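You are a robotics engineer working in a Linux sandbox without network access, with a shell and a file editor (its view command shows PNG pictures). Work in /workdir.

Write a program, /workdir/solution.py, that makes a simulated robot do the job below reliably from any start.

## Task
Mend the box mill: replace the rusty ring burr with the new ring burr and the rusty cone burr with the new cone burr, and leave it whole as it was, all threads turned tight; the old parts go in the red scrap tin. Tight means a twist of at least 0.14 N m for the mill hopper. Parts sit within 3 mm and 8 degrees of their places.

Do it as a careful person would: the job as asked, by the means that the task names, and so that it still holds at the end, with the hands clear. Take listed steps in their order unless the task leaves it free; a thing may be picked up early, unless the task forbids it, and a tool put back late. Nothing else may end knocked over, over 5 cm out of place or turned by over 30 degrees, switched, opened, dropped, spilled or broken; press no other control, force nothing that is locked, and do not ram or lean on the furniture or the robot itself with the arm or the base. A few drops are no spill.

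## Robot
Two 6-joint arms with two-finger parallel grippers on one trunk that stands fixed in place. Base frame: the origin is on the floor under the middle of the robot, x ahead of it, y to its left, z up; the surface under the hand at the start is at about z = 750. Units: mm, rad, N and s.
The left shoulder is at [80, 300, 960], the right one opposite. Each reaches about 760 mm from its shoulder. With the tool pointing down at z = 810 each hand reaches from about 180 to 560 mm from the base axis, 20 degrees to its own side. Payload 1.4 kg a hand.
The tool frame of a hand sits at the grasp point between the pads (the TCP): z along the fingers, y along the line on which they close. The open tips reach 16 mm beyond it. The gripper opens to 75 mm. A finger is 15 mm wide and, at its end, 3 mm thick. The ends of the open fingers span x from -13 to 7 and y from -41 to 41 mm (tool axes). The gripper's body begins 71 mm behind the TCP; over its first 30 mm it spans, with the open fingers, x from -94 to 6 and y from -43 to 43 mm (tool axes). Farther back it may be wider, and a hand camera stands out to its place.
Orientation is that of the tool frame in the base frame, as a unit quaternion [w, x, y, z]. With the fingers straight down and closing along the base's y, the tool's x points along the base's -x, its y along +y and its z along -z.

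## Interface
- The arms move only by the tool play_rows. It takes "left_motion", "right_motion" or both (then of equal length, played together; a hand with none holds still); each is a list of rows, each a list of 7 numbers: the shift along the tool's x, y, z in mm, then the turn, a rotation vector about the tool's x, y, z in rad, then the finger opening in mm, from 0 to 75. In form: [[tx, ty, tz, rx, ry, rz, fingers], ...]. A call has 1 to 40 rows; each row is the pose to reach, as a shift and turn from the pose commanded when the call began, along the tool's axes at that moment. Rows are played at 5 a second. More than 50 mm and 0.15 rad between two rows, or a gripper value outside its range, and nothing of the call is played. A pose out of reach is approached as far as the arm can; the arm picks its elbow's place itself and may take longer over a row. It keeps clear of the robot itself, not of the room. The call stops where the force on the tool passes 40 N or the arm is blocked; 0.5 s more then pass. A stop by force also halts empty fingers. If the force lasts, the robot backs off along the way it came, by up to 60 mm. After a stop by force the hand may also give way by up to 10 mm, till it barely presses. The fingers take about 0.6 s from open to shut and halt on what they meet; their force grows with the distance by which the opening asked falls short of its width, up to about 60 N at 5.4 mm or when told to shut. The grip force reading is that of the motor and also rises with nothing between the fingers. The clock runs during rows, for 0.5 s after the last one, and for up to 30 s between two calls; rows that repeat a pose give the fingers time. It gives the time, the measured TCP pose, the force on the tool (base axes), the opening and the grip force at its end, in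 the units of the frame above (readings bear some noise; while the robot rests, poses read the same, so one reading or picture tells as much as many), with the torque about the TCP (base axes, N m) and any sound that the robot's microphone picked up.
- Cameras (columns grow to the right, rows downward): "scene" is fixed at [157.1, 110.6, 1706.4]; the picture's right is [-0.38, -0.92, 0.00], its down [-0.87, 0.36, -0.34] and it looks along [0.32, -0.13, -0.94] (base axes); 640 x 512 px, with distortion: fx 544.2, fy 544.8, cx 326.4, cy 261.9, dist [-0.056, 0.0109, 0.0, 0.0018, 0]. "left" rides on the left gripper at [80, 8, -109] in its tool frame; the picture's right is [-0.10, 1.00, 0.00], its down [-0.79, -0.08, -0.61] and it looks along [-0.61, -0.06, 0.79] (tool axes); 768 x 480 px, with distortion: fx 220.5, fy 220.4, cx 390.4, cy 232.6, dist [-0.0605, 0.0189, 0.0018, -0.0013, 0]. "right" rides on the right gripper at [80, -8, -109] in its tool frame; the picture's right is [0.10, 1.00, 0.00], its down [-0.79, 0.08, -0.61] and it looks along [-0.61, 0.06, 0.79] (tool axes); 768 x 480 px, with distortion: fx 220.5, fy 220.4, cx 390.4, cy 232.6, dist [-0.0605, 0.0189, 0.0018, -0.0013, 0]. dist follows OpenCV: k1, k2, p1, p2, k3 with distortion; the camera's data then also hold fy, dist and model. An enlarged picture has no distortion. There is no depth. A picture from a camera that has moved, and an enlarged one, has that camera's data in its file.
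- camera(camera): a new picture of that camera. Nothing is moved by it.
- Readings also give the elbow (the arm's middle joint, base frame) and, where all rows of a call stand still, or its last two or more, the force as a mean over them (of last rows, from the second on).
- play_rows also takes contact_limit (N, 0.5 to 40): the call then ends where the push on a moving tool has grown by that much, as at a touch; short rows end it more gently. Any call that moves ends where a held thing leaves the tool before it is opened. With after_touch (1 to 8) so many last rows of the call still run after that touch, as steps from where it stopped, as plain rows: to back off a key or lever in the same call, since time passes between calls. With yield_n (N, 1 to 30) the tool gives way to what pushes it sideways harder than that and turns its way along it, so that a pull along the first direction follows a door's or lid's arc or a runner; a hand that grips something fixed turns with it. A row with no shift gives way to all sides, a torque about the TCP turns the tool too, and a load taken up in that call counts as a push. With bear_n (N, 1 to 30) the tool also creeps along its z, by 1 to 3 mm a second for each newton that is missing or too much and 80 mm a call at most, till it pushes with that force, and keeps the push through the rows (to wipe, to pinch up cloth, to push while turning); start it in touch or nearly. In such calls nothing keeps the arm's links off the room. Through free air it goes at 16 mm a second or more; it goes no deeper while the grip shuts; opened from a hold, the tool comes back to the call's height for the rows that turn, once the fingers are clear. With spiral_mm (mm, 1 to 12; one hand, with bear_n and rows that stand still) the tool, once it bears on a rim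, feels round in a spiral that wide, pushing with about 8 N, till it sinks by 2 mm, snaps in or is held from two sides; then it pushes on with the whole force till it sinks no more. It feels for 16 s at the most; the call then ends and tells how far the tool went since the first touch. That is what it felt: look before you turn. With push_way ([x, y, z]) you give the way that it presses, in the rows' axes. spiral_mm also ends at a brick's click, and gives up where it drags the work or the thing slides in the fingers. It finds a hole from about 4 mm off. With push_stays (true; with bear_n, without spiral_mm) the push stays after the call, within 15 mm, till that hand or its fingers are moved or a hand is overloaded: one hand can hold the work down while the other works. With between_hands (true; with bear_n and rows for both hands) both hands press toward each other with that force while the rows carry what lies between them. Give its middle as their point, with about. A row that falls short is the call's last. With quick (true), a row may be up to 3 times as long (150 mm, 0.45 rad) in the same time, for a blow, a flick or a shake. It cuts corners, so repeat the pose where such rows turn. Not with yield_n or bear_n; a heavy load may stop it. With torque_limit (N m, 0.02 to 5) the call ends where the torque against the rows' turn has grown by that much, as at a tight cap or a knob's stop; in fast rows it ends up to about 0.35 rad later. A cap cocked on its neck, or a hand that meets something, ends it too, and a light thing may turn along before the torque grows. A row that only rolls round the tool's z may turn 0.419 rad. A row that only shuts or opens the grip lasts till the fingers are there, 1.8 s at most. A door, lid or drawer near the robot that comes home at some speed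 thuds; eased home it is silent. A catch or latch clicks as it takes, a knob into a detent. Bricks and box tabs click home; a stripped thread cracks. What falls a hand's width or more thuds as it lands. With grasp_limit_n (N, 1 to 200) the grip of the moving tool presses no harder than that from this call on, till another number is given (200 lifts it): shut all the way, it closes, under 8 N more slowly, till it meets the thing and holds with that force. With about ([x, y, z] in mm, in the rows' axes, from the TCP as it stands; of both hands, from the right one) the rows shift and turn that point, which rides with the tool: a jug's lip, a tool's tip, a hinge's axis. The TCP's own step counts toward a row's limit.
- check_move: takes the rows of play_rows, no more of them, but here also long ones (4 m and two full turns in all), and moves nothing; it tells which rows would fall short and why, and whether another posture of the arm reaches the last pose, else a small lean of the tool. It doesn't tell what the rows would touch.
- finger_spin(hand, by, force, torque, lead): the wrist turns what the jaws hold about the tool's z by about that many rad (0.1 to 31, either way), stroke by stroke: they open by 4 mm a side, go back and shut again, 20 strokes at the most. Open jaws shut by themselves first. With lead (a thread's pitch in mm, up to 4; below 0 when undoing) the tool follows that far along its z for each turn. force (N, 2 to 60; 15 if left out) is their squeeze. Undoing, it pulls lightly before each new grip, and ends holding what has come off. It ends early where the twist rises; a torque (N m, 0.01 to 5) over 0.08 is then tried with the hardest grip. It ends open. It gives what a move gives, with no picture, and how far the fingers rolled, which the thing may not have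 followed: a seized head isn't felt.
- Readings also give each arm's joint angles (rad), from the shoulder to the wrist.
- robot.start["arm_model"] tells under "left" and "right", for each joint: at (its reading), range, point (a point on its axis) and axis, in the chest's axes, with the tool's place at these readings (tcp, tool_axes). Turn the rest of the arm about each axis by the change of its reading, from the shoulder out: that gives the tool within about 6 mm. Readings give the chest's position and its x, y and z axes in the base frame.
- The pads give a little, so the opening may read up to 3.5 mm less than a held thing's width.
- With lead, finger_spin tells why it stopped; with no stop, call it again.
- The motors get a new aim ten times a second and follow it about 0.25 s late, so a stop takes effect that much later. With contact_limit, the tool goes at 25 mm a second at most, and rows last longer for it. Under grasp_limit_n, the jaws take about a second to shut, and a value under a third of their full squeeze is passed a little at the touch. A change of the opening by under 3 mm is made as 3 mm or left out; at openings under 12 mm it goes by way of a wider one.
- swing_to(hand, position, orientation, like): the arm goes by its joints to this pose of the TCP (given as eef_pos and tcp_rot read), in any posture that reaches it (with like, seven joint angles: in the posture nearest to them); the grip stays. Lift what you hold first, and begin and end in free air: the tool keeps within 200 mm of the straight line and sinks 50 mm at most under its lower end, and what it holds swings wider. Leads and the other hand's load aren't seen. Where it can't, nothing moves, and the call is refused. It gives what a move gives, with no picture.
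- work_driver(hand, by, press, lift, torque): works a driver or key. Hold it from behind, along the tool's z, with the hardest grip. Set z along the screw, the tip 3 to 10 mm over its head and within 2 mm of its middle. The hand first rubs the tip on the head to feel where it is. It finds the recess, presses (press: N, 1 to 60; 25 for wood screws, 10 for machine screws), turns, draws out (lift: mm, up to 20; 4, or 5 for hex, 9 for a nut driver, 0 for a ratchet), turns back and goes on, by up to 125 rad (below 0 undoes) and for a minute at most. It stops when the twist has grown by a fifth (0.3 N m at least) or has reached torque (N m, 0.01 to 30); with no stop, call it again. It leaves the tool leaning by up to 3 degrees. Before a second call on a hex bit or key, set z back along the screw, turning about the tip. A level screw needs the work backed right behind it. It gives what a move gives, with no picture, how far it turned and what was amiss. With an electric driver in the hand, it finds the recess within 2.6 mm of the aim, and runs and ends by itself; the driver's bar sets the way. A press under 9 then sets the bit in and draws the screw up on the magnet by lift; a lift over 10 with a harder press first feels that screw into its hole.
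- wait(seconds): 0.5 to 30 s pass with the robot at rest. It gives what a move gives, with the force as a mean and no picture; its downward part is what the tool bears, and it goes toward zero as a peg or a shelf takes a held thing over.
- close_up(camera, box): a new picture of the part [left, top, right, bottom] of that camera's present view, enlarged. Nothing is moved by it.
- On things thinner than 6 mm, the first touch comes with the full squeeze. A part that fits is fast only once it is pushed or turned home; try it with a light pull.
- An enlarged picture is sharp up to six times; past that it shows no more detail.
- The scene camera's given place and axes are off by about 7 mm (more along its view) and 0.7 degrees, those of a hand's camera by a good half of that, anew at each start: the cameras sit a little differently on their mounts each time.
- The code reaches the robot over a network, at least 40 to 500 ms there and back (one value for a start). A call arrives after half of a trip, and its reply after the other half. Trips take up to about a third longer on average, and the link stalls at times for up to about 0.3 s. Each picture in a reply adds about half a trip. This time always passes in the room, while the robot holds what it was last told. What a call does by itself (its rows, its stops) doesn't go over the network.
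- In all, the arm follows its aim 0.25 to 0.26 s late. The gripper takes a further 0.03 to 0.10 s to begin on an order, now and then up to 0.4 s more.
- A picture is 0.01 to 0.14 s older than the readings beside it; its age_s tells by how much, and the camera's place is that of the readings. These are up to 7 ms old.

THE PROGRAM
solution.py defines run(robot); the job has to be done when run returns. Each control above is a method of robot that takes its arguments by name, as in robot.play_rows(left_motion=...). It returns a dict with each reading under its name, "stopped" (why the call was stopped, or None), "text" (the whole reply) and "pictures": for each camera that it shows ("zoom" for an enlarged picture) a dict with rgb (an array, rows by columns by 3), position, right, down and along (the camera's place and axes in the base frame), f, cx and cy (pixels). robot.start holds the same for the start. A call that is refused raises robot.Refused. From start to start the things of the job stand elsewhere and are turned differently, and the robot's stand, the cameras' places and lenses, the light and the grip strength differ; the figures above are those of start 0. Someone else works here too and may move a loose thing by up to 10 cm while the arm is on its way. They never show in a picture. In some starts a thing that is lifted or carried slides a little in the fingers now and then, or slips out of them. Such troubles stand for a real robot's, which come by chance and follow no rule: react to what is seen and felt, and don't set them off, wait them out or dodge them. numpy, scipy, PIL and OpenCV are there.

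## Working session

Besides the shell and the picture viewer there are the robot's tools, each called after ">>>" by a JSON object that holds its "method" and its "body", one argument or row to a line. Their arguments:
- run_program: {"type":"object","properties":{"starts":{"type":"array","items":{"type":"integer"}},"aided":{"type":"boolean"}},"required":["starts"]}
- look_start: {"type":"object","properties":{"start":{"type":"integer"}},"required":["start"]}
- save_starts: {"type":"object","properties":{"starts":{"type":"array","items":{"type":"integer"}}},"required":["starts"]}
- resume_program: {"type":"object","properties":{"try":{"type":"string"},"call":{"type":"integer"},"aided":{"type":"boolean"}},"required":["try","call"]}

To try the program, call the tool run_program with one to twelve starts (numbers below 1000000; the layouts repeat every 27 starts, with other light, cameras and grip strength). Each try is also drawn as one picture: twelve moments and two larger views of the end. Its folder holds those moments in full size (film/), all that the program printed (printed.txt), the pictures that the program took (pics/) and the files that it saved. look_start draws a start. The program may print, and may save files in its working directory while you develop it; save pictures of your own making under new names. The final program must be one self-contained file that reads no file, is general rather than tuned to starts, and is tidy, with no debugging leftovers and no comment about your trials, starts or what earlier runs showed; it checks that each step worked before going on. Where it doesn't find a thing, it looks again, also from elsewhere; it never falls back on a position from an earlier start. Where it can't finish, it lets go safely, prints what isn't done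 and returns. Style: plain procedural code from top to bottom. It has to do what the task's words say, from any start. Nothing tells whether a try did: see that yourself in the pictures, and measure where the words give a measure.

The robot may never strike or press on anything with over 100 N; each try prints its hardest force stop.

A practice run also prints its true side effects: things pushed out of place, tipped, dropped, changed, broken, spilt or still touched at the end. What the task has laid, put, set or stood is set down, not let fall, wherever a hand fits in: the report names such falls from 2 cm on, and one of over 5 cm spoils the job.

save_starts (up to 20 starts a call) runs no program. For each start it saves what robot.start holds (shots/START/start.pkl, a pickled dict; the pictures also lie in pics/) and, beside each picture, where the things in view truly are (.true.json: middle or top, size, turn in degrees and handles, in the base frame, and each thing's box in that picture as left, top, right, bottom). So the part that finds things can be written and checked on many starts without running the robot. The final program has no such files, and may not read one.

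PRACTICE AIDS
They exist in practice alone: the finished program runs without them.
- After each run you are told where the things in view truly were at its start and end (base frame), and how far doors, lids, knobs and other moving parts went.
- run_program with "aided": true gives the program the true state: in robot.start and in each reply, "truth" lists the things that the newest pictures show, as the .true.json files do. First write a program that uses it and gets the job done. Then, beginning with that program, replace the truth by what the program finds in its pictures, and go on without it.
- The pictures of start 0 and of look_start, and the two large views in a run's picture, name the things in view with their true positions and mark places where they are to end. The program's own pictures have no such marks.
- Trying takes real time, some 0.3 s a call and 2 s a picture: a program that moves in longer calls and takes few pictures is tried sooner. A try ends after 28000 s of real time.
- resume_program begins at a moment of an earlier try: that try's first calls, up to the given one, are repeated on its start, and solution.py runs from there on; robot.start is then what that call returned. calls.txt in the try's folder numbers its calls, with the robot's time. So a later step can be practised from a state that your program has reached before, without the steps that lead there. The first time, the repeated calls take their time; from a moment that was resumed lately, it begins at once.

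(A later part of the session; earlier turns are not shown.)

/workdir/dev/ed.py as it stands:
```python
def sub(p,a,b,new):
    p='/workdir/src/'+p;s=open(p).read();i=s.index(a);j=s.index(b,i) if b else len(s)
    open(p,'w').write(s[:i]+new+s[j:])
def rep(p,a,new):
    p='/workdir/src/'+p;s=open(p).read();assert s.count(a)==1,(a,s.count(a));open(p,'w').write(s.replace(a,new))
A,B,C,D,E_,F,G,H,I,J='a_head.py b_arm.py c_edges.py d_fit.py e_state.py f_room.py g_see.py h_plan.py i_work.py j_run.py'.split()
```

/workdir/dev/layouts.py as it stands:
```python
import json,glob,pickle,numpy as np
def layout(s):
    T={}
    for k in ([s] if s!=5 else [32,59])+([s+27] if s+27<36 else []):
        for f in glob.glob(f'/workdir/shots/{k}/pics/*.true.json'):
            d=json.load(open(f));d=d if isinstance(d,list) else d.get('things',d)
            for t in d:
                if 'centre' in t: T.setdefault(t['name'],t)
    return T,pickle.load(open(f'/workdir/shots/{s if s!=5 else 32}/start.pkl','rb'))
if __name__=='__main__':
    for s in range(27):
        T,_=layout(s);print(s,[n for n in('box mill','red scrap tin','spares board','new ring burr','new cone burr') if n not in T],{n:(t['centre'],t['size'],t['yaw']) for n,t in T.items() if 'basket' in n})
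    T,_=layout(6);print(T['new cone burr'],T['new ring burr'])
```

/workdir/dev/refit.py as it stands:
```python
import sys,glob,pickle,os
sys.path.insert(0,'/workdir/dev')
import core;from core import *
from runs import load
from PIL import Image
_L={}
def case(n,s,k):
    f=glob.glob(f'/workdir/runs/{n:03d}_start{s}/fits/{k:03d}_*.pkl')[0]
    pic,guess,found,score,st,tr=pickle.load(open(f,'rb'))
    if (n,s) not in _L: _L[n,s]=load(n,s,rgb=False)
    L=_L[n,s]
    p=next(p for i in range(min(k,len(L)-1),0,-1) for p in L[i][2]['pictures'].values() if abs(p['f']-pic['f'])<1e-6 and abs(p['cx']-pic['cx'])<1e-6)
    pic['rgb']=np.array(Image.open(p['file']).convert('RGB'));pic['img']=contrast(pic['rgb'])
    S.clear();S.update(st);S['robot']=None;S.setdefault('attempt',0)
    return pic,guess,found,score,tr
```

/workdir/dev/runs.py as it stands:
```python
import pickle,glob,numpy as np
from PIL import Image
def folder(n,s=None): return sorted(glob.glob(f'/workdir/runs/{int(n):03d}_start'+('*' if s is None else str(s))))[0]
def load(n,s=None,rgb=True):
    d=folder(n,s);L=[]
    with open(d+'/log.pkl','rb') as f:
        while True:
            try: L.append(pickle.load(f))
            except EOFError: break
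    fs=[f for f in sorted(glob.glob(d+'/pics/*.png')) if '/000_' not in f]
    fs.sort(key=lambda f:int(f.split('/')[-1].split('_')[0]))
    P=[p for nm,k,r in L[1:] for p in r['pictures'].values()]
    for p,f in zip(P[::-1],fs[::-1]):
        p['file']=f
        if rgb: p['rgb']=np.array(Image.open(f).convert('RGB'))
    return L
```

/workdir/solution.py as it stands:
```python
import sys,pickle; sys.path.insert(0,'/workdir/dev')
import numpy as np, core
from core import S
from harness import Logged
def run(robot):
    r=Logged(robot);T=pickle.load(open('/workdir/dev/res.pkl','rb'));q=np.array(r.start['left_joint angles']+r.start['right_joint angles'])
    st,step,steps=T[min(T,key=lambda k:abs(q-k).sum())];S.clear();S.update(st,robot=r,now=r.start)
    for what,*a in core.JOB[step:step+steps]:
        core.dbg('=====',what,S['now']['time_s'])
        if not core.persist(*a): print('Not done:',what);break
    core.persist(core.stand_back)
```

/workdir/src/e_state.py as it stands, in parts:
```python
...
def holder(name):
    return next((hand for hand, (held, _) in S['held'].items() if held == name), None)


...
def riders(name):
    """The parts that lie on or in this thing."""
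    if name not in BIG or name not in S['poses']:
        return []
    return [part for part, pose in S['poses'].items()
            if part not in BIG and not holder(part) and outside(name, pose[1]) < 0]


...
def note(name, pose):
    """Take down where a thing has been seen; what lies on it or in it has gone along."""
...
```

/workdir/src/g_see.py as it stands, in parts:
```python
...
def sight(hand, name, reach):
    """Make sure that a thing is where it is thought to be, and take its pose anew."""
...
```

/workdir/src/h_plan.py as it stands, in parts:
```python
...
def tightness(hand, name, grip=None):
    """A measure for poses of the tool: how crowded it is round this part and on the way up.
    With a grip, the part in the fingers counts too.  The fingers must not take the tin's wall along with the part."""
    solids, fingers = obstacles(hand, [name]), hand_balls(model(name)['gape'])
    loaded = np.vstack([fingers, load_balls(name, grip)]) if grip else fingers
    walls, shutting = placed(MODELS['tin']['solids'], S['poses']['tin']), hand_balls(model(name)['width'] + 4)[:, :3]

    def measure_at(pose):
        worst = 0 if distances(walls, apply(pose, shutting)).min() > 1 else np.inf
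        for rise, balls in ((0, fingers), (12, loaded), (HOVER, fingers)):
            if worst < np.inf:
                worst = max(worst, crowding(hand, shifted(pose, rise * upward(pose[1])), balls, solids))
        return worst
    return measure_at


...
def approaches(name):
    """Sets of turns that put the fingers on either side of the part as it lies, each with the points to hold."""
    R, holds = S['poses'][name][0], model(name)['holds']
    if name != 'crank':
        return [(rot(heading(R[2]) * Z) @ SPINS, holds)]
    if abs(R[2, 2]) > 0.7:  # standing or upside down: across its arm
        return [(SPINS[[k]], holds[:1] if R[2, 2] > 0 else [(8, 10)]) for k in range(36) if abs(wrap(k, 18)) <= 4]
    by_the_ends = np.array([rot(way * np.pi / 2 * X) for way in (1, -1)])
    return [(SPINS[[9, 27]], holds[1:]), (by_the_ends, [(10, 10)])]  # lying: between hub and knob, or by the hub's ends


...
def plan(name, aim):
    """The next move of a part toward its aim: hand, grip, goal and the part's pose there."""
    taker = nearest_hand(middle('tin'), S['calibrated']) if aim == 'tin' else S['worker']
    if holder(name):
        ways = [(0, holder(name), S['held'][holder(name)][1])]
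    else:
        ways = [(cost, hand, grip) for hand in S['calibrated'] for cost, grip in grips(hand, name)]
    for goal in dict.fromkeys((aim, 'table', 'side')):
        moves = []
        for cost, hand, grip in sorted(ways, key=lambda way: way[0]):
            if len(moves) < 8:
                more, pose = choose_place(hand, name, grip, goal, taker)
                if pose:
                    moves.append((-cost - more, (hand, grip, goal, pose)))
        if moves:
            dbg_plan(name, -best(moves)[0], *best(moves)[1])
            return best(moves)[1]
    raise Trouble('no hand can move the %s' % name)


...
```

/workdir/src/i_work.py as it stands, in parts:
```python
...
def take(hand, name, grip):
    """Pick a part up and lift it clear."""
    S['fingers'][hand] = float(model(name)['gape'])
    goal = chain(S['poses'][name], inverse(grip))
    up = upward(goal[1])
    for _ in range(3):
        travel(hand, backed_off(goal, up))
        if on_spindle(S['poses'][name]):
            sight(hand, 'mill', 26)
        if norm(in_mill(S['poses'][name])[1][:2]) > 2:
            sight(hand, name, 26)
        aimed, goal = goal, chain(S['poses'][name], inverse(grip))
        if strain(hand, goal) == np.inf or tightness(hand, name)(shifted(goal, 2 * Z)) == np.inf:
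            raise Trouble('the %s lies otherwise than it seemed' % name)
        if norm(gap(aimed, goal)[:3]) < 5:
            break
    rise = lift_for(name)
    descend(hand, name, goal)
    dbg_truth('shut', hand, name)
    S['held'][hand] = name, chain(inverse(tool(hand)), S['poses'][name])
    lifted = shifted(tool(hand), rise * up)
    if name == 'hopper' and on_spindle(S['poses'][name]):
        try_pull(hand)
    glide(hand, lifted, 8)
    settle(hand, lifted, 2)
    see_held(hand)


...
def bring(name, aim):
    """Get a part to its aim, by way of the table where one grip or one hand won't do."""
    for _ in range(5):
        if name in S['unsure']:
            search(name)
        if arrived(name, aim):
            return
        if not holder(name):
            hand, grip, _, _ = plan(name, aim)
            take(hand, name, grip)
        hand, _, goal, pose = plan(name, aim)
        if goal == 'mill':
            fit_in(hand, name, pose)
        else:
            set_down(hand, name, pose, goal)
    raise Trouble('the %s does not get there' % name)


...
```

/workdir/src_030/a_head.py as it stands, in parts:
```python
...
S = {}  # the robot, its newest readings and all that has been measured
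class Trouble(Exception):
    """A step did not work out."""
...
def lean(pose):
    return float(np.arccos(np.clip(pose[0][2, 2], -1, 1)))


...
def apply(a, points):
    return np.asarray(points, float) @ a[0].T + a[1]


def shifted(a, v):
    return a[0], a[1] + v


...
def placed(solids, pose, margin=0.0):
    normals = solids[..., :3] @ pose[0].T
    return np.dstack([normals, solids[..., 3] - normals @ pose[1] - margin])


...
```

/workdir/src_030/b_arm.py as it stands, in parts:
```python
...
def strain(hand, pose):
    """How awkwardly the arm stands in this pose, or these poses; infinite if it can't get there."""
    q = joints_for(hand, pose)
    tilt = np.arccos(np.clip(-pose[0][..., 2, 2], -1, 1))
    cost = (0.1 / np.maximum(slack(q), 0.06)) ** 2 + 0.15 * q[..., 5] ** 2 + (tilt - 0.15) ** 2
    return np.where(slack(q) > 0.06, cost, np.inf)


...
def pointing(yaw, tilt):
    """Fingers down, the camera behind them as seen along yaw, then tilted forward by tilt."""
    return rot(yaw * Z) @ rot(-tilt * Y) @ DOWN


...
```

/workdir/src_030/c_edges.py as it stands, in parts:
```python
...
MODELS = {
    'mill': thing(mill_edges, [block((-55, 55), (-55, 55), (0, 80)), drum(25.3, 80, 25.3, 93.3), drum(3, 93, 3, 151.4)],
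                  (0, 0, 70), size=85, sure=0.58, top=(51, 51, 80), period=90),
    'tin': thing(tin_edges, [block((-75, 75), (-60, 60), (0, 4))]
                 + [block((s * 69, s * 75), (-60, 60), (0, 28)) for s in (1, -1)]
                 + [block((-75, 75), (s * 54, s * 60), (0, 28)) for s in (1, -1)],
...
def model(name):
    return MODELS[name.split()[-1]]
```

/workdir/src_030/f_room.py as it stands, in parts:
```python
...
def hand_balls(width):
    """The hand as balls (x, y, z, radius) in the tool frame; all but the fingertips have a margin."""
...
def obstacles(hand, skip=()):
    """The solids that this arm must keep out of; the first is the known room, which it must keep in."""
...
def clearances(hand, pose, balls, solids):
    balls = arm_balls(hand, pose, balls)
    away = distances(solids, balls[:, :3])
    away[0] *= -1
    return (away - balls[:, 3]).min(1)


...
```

>>> {"method": "resume_program", "body": {
  "try": "030_start115",
  "call": 105,
  "aided": true
}}

```text
start 115: the program ran to its end; ended at 344 s after 54 calls; force stops 0; side effects: none; picture: runs/032_start115/film.png
truly, at the start (base frame, mm): box mill middle [443.0, 236.0, 826.0], turned -76.0 degrees; new ring burr middle [472.0, -187.0, 776.0], turned -5.0 degrees; new cone burr middle [452.0, -133.0, 783.0], turned -4.0 degrees; mill hopper middle [443.0, 236.0, 860.0], turned -76.0 degrees; mill crank middle [452.0, 203.0, 906.0], turned -76.0 degrees; rusty ring burr middle [443.0, 236.0, 845.0], turned -76.0 degrees; rusty cone burr middle [443.0, 236.0, 852.0], turned -76.0 degrees; red scrap tin top [456.0, -26.0, 754.0], turned 165.0 degrees; spares board middle [488.0, -200.0, 758.0], turned -90.0 degrees; red scrap tin middle [456.0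, -26.0, 764.0], turned 165.0 degrees; shallow washing basket middle [410.0, 690.0, 772.0], turned 0.0 degrees; blue gym shorts middle [420.0, 698.0, 785.0], its own corners (two of the hem, then the upper outer ends) [[451.0, 741.0, 755.0], [353.0, 721.0, 755.0], [354.0, 759.0, 774.0], [430.0, 808.0, 756.0]], the middle of its top edge [334.0, 696.0, 807.0], 21% lying open
truly, at the end (base frame, mm): box mill middle [443.0, 236.0, 826.0], turned -76.0 degrees; new ring burr middle [308.0, 64.0, 760.0], turned 45.0 degrees; new cone burr middle [346.0, 146.0, 767.0], turned 27.0 degrees; mill hopper middle [443.0, 236.0, 860.0], turned -76.0 degrees; mill crank middle [421.0, 366.0, 765.0], turned 31.0 degrees; rusty ring burr middle [443.0, 236.0, 845.0], turned -76.0 degrees; rusty cone burr middle [443.0, 236.0, 852.0], turned -76.0 degrees; red scrap tin top [456.0, -26.0, 754.0], turned 165.0 degrees; blue gym shorts middle [420.0, 698.0, 785.0], its own corners (two of the hem, then the upper outer ends) [[451.0, 741.0, 755.0], [353.0, 721.0, 755.0], [354.0, 759.0, 774.0], [430.0, 808.0, 756.0]], the middle of its top edge [334.0, 696.0, 807.0], 21% lying open; shallow washing basket middle [410.0, 690.0, 772.0], turned 0.0 degrees; spares board middle [488.0, -200.0, 758.0], turned -90.0 degrees
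```

>>> {"method": "resume_program", "body": {
  "try": "030_start120",
  "call": 127,
  "aided": true
}}

```text
start 120: the program ran to its end; ended at 630 s after 142 calls; force stops 0; side effects: none; picture: runs/033_start120/film.png
truly, at the start (base frame, mm): box mill middle [485.0, 191.0, 826.0], turned -68.0 degrees; new ring burr middle [457.0, -222.0, 776.0], turned -42.0 degrees; new cone burr middle [488.0, -285.0, 783.0], turned 0.0 degrees; mill hopper middle [485.0, 191.0, 860.0], turned -68.0 degrees; mill crank middle [498.0, 159.0, 906.0], turned -68.0 degrees; red scrap tin top [484.0, -16.0, 754.0], turned 36.0 degrees; spares board middle [488.0, -250.0, 758.0], turned -90.0 degrees; red scrap tin middle [484.0, -16.0, 764.0], turned 36.0 degrees; fork middle [484.0, -252.0, 546.0], turned 15.0 degrees; shallow washing basket middle [410.0, 640.0, 772.0], turned 0.0 degrees; blue gym shorts middle [420.0, 648.0, 785.0], its own corners (two of the hem, then the upper outer ends) [[451.0, 691.0, 755.0], [353.0, 671.0, 755.0], [354.0, 709.0, 774.0], [430.0, 758.0, 756.0]], the middle of its top edge [334.0, 646.0, 807.0], 21% lying open; maple fudge box middle [422.0, -215.0, 444.0], turned -90.0 degrees
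truly, at the end (base frame, mm): box mill middle [485.0, 191.0, 826.0], turned -68.0 degrees; new ring burr middle [304.0, 59.0, 760.0], turned 8.0 degrees; new cone burr middle [325.0, 162.0, 767.0], turned 60.0 degrees; mill hopper middle [485.0, 191.0, 860.0], turned -68.0 degrees; mill crank middle [389.0, 60.0, 765.0], turned 30.0 degrees; red scrap tin top [483.0, -16.0, 754.0], turned 36.0 degrees; blue gym shorts middle [420.0, 648.0, 785.0], its own corners (two of the hem, then the upper outer ends) [[451.0, 691.0, 755.0], [353.0, 671.0, 755.0], [354.0, 709.0, 774.0], [430.0, 758.0, 756.0]], the middle of its top edge [334.0, 646.0, 807.0], 21% lying open; shallow washing basket middle [410.0, 640.0, 772.0], turned 0.0 degrees; spares board middle [488.0, -250.0, 758.0], turned -90.0 degrees
```

>>> {"method": "resume_program", "body": {
  "try": "030_start129",
  "call": 131,
  "aided": true
}}

```text
start 129: the program ran to its end; ended at 405 s after 20 calls; force stops 0; side effects: none; picture: runs/034_start129/film.png
truly, at the start (base frame, mm): box mill middle [463.0, 177.0, 826.0], turned -62.0 degrees; new ring burr middle [439.0, -262.0, 770.0], turned -136.0 degrees; new cone burr middle [523.0, -227.0, 783.0], turned 104.0 degrees; mill hopper middle [463.0, 177.0, 860.0], turned -62.0 degrees; mill crank middle [480.0, 147.0, 906.0], turned -62.0 degrees; rusty ring burr middle [463.0, 177.0, 845.0], turned -62.0 degrees; rusty cone burr middle [463.0, 177.0, 852.0], turned -62.0 degrees; red scrap tin top [538.0, -17.0, 754.0], turned -2.0 degrees; spares board middle [488.0, -200.0, 758.0], turned -90.0 degrees; red scrap tin middle [538.0, -17.0, 764.0], turned -2.0 degrees; shallow washing basket middle [410.0,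 690.0, 772.0], turned 0.0 degrees; blue gym shorts middle [420.0, 698.0, 785.0], its own corners (two of the hem, then the upper outer ends) [[451.0, 741.0, 755.0], [353.0, 721.0, 755.0], [354.0, 759.0, 774.0], [430.0, 808.0, 756.0]], the middle of its top edge [334.0, 696.0, 807.0], 21% lying open
truly, at the end (base frame, mm): box mill middle [463.0, 177.0, 826.0], turned -62.0 degrees; new ring burr middle [330.0, 39.0, 760.0], turned -65.0 degrees; new cone burr middle [328.0, 142.0, 767.0], turned 171.0 degrees; mill hopper middle [463.0, 177.0, 860.0], turned -62.0 degrees; mill crank middle [607.0, 106.0, 760.0], turned 124.0 degrees; rusty ring burr middle [463.0, 177.0, 845.0], turned -62.0 degrees; rusty cone burr middle [463.0, 177.0, 852.0], turned -62.0 degrees; red scrap tin top [538.0, -17.0, 754.0], turned -2.0 degrees; blue gym shorts middle [420.0, 698.0, 785.0], its own corners (two of the hem, then the upper outer ends) [[451.0, 741.0, 755.0], [353.0, 721.0, 755.0], [354.0, 759.0, 774.0], [430.0, 808.0, 756.0]], the middle of its top edge [334.0, 696.0, 807.0], 21% lying open; shallow washing basket middle [410.0, 690.0, 772.0], turned 0.0 degrees; spares board middle [488.0, -200.0, 758.0], turned -90.0 degrees
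```

>>> {"method": "resume_program", "body": {
  "try": "030_start127",
  "call": 71,
  "aided": true
}}

```text
start 127: the program ran to its end; ended at 241 s after 29 calls; force stops 0; side effects: none; picture: runs/035_start127/film.png
truly, at the start (base frame, mm): box mill middle [478.0, 259.0, 826.0], turned -127.0 degrees; new ring burr middle [539.0, -190.0, 770.0], turned 174.0 degrees; new cone burr middle [453.0, -290.0, 783.0], turned -51.0 degrees; mill hopper middle [478.0, 259.0, 860.0], turned -127.0 degrees; mill crank middle [457.0, 231.0, 906.0], turned -127.0 degrees; rusty ring burr middle [478.0, 259.0, 845.0], turned -127.0 degrees; rusty cone burr middle [478.0, 259.0, 852.0], turned -127.0 degrees; red scrap tin top [467.0, -70.0, 754.0], turned 81.0 degrees; spares board middle [488.0, -250.0, 758.0], turned -90.0 degrees; blue gym shorts middle [420.0, 648.0, 785.0], its own corners (two of the hem, then the upper outer ends) [[451.0, 691.0, 755.0], [353.0, 671.0, 755.0], [354.0, 709.0, 774.0], [430.0, 758.0, 756.0]], the middle of its top edge [334.0, 646.0, 807.0], 21% lying open; shallow washing basket middle [410.0, 640.0, 772.0], turned 0.0 degrees; red scrap tin middle [467.0, -70.0, 764.0], turned 81.0 degrees
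truly, at the end (base frame, mm): box mill middle [478.0, 259.0, 826.0], turned -127.0 degrees; new ring burr middle [337.0, 97.0, 764.0], turned 67.0 degrees; new cone burr middle [453.0, -290.0, 783.0], turned -51.0 degrees; mill hopper middle [478.0, 259.0, 860.0], turned -127.0 degrees; mill crank middle [457.0, 231.0, 906.0], turned -127.0 degrees; red scrap tin top [333.0, 34.0, 754.0], turned 52.0 degrees; blue gym shorts middle [420.0, 648.0, 785.0], its own corners (two of the hem, then the upper outer ends) [[451.0, 691.0, 755.0], [353.0, 671.0, 755.0], [354.0, 709.0, 774.0], [430.0, 758.0, 756.0]], the middle of its top edge [334.0, 646.0, 807.0], 21% lying open; shallow washing basket middle [410.0, 640.0, 772.0], turned 0.0 degrees; spares board middle [488.0, -250.0, 758.0], turned -90.0 degrees
```

```bash
cd /workdir; for d in runs/032_start115 runs/033_* runs/034_* runs/035_*; do echo "### $d"; grep -E 'PLAN|Trouble|shut|left |Not done|wait' $d/out.txt | grep -v travel | cut -c1-200; done
```

```text
### runs/032_start115
[17] PLAN crank left -> side 6.73 slant 90 | from [511.  44. 772.] tilt 20 q [ 0.8   1.07  1.25 -1.1 ] | to [393. 363. 771.] tilt 20 q [2.15 0.32 1.86 0.92] lean 90
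[23]     shut crank middle [513.1  68.  761.5] lean 90 | true [518.0, 74.0, 761.0] y86.0 t89 F [2.5, -0.2, 0.4] w 19.5
[26] PLAN crank left -> side 4.56 slant 86 | from [511.  41. 809.] tilt 20 q [ 0.88  1.06  1.27 -1.09] | to [393. 363. 770.] tilt 21 q [2.21 0.23 1.81 0.9 ] lean 90
[34]     left crank middle [381.1 341.8 760.2] lean 89 | true [373.0, 340.0, 760.0] y-120.0 t93 F [0.0, -0.3, -1.7] w 40.3
[34] PLAN crank left -> table 4.1 slant 45 | from [385. 374. 767.] tilt 44 q [ 2.48 -0.23  0.99 -0.73] | to [392. 349. 775.] tilt 35 q [2.17 0.36 0.98 1.6 ] lean 10
[39]     shut crank middle [380.8 342.2 759.6] lean 93 | true [373.0, 341.0, 760.0] y-119.0 t92 F [0.4, -0.9, -0.7] w 18.5
[42] PLAN crank left -> table 2.14 slant 44 | from [384. 375. 804.] tilt 48 q [ 2.48 -0.11  0.9  -0.75] | to [392. 349. 775.] tilt 34 q [2.18 0.36 0.99 1.61] lean 10
[52]     left crank middle [419.6 361.7 760.5] lean 1 | true [421.0, 366.0, 765.0] y31.0 t0 F [-0.5, 1.0, -2.7] w 40.3
### runs/033_start120
[76] PLAN crank right -> side 9.41 slant 135 | from [622. -49. 774.] tilt 40 q [0.64 0.76 2.08 0.93] | to [ 383. -150.  782.] tilt 35 q [1.82 0.66 2.17 0.3 ] lean 135
Trouble: the crank lies otherwise than it seemed
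[84] PLAN crank right -> side 10.69 slant 125 | from [646. -43. 777.] tilt 50 q [0.63 0.6  2.21 0.88] | to [ 383. -126.  781.] tilt 39 q [2.08 0.25 2.18 0.06] lean 135
[95]     shut crank middle [646.3 -18.6 770. ] lean 171 | true [614.0, -17.0, 762.0] y134.0 t167 F [1.5, 0.7, 0.6] w 18.8
[98] PLAN crank right -> side 6.07 slant 124 | from [653. -40. 815.] tilt 51 q [0.53 0.69 2.2  0.88] | to [ 382. -148.  779.] tilt 39 q [2.06 0.33 2.2  0.22] lean 135
[105]     left crank middle [ 356.7 -135.1  761.6] lean 92 | true [335.0, -138.0, 760.0] y155.0 t93 F [4.4, 1.6, -3.8] w 39.5
[105] PLAN crank right -> table 6.09 slant 45 | from [ 379. -159.  768.] tilt 47 q [ 2.46 -0.24  0.92 -0.7 ] | to [375.  43. 777.] tilt 27 q [1.46 0.79 1.09 1.68] lean 18
[113]     shut crank middle [ 359.2 -138.3  760.5] lean 93 | true [335.0, -139.0, 760.0] y155.0 t93 F [-2.2, 0.3, 2.9] w 18.3
[121] PLAN crank right -> table 4.17 slant 45 | from [ 382. -164.  804.] tilt 48 q [ 2.43 -0.08  0.89 -0.73] | to [375.  43. 777.] tilt 27 q [1.45 0.8  1.1  1.68] lean 18
[141]     left crank middle [402.2  58.7 764.8] lean 1 | true [389.0, 60.0, 765.0] y30.0 t0 F [0.6, 0.3, -0.1] w 40.5
### runs/034_start129
[11] PLAN crank left -> side 8.16 slant 90 | from [637.  90. 770.] tilt 39 q [ 0.79  0.59  1.16 -0.53] | to [392.  80. 769.] tilt 40 q [ 2.27 -0.21  1.21 -0.4 ] lean 90
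Trouble: the crank lies otherwise than it seemed
Trouble: no hand can move the crank
Trouble: no hand can move the crank
Trouble: no hand can move the crank
Trouble: no hand can move the crank
Trouble: no hand can move the crank
Not done: take the crank off
### runs/035_start127
[12] PLAN new ring left -> table 1.91 slant 10 | from [443. -10. 784.] tilt 10 q [1.02 0.93 1.62 0.56] | to [359. 121. 777.] tilt 10 q [ 1.96  0.48  1.53 -0.07] lean 0
[17]     shut new ring middle [445.4  -9.3 766.5] lean 1 | true [439.0, -14.0, 764.0] y97.0 t1 F [-1.6, 0.4, 0.3] w 42.2
[21] PLAN new ring left -> table 0.83 slant 10 | from [442.  -8. 823.] tilt 10 q [0.94 1.06 1.62 0.55] | to [340. 102. 777.] tilt 10 q [1.98 0.47 1.55 0.  ] lean 0
[28]     left new ring middle [340.6  98.4 764.5] lean 1 | true [337.0, 97.0, 764.0] y67.0 t0 F [-0.1, -0.6, -0.4] w 62.4
```

```bash
cd /workdir; grep -vE 'close_up>|  spot' runs/034_start129/out.txt | cut -c1-200 | head -30; cat > /tmp/q8.py <<'E'
import sys,glob,time;sys.path.insert(0,'/workdir/dev')
from refit import *
ks=sorted(int(f.split('/')[-1][:3]) for f in glob.glob('/workdir/runs/034_start129/fits/*crank.pkl'));print(ks)
pic,guess,found,score,st,tr=pickle.load(open(glob.glob(f'/workdir/runs/034_start129/fits/{ks[-1]:03d}_*.pkl')[0],'rb'))
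L=load(34,129,rgb=False);S.clear();S.update(st);S['robot']=None;S['now']=next(L[j][2] for j in range(ks[-1],0,-1) if 'left_eef_pos' in L[j][2]);note('crank',found)
print(found[1],lean(found)/DEG,found[0],S['poses']['tin'][1],S['poses']['mill'][1])
hand='left';S['attempt']=3;solids=obstacles(hand,['crank'])
for spins,holds in approaches('crank'):
  for slant in range(-175,185,5):
    for R in found[0]@spins@pointing(0,slant*DEG):
      if R[2,2]<-.5 and abs(R[2,1])<.45:
        h,d=holds[0];P=R,apply(found,h*Z)-d*R[:,2]
        if strain(hand,P)<np.inf: print(h,slant,round(np.arccos(-R[2,2])/DEG),round(R[2,1],2),strain(hand,P).round(2),strain(hand,shifted(P,40*Z)).round(2),clearances(hand,P,hand_balls(40),solids).round(0))
E
python3 /tmp/q8.py
```

```text
[0] ===== take the crank off 329.4
[0] travel left [430.23 193.23 973.82] rise 0 margin 30 rows 5
[2]   rough mill 0.89 moved [-2.1  2.6 -0.6  0.2  0.2  0.1] at [471.9 182.9 749.4]
[2] travel left [ 442.24  219.05 1002.53] rise 0 margin 30 rows 10
[4] travel left [ 427.68  167.83 1002.53] rise 0 margin 30 rows 16
[6] travel left [ 424.18  196.5  1001.55] rise 0 margin 30 rows 10
[8]   candidates crank [  0.77 624.3  113.29 759.67  90.6 ] [  0.33 440.33 182.05 901.59   1.69] [  0.31 623.61 118.05 761.95 171.56] [  0.31 485.   158.35 902.31   2.42]
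[8] travel left [575.67 129.38 889.97] rise 0 margin 30 rows 11
[10]   measure crank 0.88 moved [-1.1 -3.4  3.6 -0.3 -0.8 -0.3] at [648.6  91.1 762.5]
[11]   scrutiny crank 0.79 mottled 0.07 [623.27 110.04 762.88] 91.07
[11] PLAN crank left -> side 8.16 slant 90 | from [637.  90. 770.] tilt 39 q [ 0.79  0.59  1.16 -0.53] | to [392.  80. 769.] tilt 40 q [ 2.27 -0.21  1.21 -0.4 ] lean 90
[11] travel left [636.05  90.04 810.05] rise 0 margin 14 rows 11
[13]   measure crank 0.76 moved [ 2.9 -0.3 -1.1  2.9 -4.3  0.2] at [651.5  90.8 761.4]
Trouble: the crank lies otherwise than it seemed
Trouble: no hand can move the crank
Trouble: no hand can move the crank
Trouble: no hand can move the crank
Trouble: no hand can move the crank
Trouble: no hand can move the crank
Not done: take the crank off
[19] travel left [ 314.5   439.03 1000.  ] rise 0 margin 30 rows 16
[10, 13]
[651.51  90.77 761.39] 96.22168774973052 [[-0.57  0.08 -0.82]
 [ 0.82  0.08 -0.57]
 [ 0.02 -0.99 -0.11]] [532.9  -15.37 750.  ] [471.92 182.93 750.  ]
15.5 -40 56 0.02 1.01 1.05 [202. -19. 114. 177. 409. 196.  71.  83.  65. -23.   6.  20.   6.  34.  96. 142. 154. 138.  71.  85.  69.  52.]
10 -145 34 0.11 0.42 0.64 [183.   1. 133. 179. 471. 281.  -1.  33.  49.  21.  17.  92.  17. 100. 158. 184. 184. 168.  38.  43.  50.  29.]
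10 -140 39 0.11 0.38 0.39 [176.   0. 142. 172. 476. 289.   0.  33.  40.  23.  20.  88.  20. 108. 167. 181. 182. 166.  37.  40.  50.  29.]
10 -135 44 0.11 0.46 0.46 [170.   0. 151. 166. 480. 296.   1.  33.  29.  24.  22.  84.  22. 115. 174. 175. 176. 160.  37.  38.  50.  29.]
10 -130 49 0.11 0.56 0.56 [164.   1. 155. 162. 485. 304.   2.  29.  17.  25.  24.  81.  24. 122. 181. 167. 168. 152.  34.  37.  47.  26.]
10 -125 54 0.11 0.68 0.68 [158. -12. 156. 159. 490. 311.   4.  21.   3.  25.  25.  78.  25. 130. 188. 157. 158. 142.  25.  43.  36.  17.]
10 -120 59 0.11 0.82 0.82 [153. -26. 153. 159. 494. 318.   1.  13. -12.  25.  25.  75.  25. 137. 196. 147. 146. 130.  17.  34.  20.   4.]
```

```bash
cd /workdir; cat > /tmp/e2.py <<'E'
import sys;sys.path.insert(0,'/workdir/dev')
from ed import *
rep(H,"(by_the_ends, [(10, 10)])]","(by_the_ends, [(10, 13)])]")
rep(H,"""    walls, shutting = placed(MODELS['tin']['solids'], S['poses']['tin']), hand_balls(model(name)['width'] + 4)[:, :3]
""","""    walls = placed(MODELS['tin']['solids'], S['poses']['tin'])
    shutting = np.vstack([hand_balls(model(name)['width'] + more)[:, :3] for more in (-8, 4)])
""")
rep(H,"""    raise Trouble('no hand can move the %s' % name)
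""","""    if not holder(name):
        S['unsure'].add(name)
    raise Trouble('no hand can move the %s' % name)
""")
rep(I,"""            sight(hand, 'mill', 26)
""","""            sight(hand, 'mill', 26)
        if name in riders('tin'):
            sight(hand, 'tin', 32)
""")
E
python3 /tmp/e2.py; python3 /tmp/q8.py | tail -7; (timeout 550 python3 dev/fake.py q 0 4 &  timeout 550 python3 dev/fake.py q 15 3; wait)
```

```text
15.5 -40 56 0.02 1.01 1.05 [202. -19. 114. 177. 409. 196.  71.  83.  65. -23.   6.  20.   6.  34.  96. 142. 154. 138.  71.  85.  69.  52.]
10 -145 34 0.11 0.39 0.55 [183.   3. 137. 178. 472. 282.  -1.  32.  51.  23.  18.  91.  18. 101. 160. 184. 187. 171.  37.  42.  49.  29.]
10 -140 39 0.11 0.38 0.39 [177.   3. 145. 170. 477. 290.  -0.  32.  42.  24.  21.  86.  21. 109. 168. 182. 184. 167.  36.  40.  49.  28.]
10 -135 44 0.11 0.46 0.46 [170.   3. 153. 164. 481. 298.   1.  32.  31.  26.  24.  83.  24. 117. 175. 178. 178. 159.  37.  38.  49.  28.]
10 -130 49 0.11 0.56 0.56 [164.   3. 158. 160. 486. 305.   2.  28.  19.  26.  26.  79.  26. 124. 183. 169. 170. 151.  32.  36.  45.  24.]
10 -125 54 0.11 0.68 0.68 [158. -10. 158. 158. 490. 313.   3.  19.   5.  27.  27.  76.  27. 131. 190. 159. 160. 144.  23.  41.  36.  15.]
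10 -120 59 0.11 0.82 0.82 [153. -24. 156. 157. 495. 320.   3.  12. -10.  27.  27.  76.  27. 139. 198. 148. 147. 131.  16.  33.  22.   6.]
##### 0 calls 296 pics 94 t 519 cpu 27 {'basket': 127} plans 20
##### 15 calls 312 pics 98 t 552 cpu 33 {} plans 22
##### 4 calls 286 pics 90 t 507 cpu 28 {'basket': 81} plans 20
##### 3 calls 306 pics 98 t 535 cpu 32 {'basket': 127} plans 20
```

```bash
cd /workdir; cat dev/build.py; python3 dev/build.py; awk 'length>130{print FILENAME": "FNR": "length}' dev/built.py
```

```text
import ast,glob,re,sys,collections
out=[]
for f in sorted(glob.glob('/workdir/src/*.py')):
    src=open(f).read();L=src.rstrip('\n').split('\n');kill=set()
    def isdbg(n): return isinstance(n,ast.Expr) and isinstance(n.value,ast.Call) and getattr(n.value.func,'id','').startswith('dbg')
    for n in ast.walk(ast.parse(src)):
        if isdbg(n) or isinstance(n,ast.If) and all(map(isdbg,n.body)) and not n.orelse: kill|=set(range(n.lineno-1,n.end_lineno))
    out.append('\n'.join(l for i,l in enumerate(L) if i not in kill).strip('\n'))
s='\n\n\n'.join(out)+'\n'
assert 'dbg' not in s
t=ast.parse(s);open('/workdir/dev/built.py','w').write(s)
loads=collections.Counter(n.id for n in ast.walk(t) if isinstance(n,ast.Name) and isinstance(n.ctx,ast.Load))
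for n in t.body:
    names=[n.name] if isinstance(n,(ast.FunctionDef,ast.ClassDef)) else [x.id for x in ast.walk(n) if isinstance(x,ast.Name) and isinstance(x.ctx,ast.Store)] if isinstance(n,ast.Assign) else []
    for k in names:
        if not loads[k] and k not in('run','_'): print('unused',k)
    if isinstance(n,ast.FunctionDef):
        ld={x.id for x in ast.walk(n) if isinstance(x,ast.Name) and isinstance(x.ctx,ast.Load)}
        for k in {x.id for x in ast.walk(n) if isinstance(x,ast.Name) and isinstance(x.ctx,ast.Store)}|{a.arg for a in n.args.args}:
            if k not in ld and k!='_': print('unused local',n.name,k)
print(len(s.split('\n')),'lines; longest',max(map(len,s.split('\n'))),'; >130:',sum(len(l)>130 for l in s.split('\n')))
if 'go' in sys.argv: open('/workdir/solution.py','w').write(s)
1755 lines; longest 132 ; >130: 3
dev/built.py: 948: 132
dev/built.py: 1090: 131
dev/built.py: 1169: 131
```

```bash
cd /workdir; python3 dev/build.py go; cp -r src src_036; python3 -c "import solution; print('ok')"
```

```text
1755 lines; longest 132 ; >130: 3
ok
```

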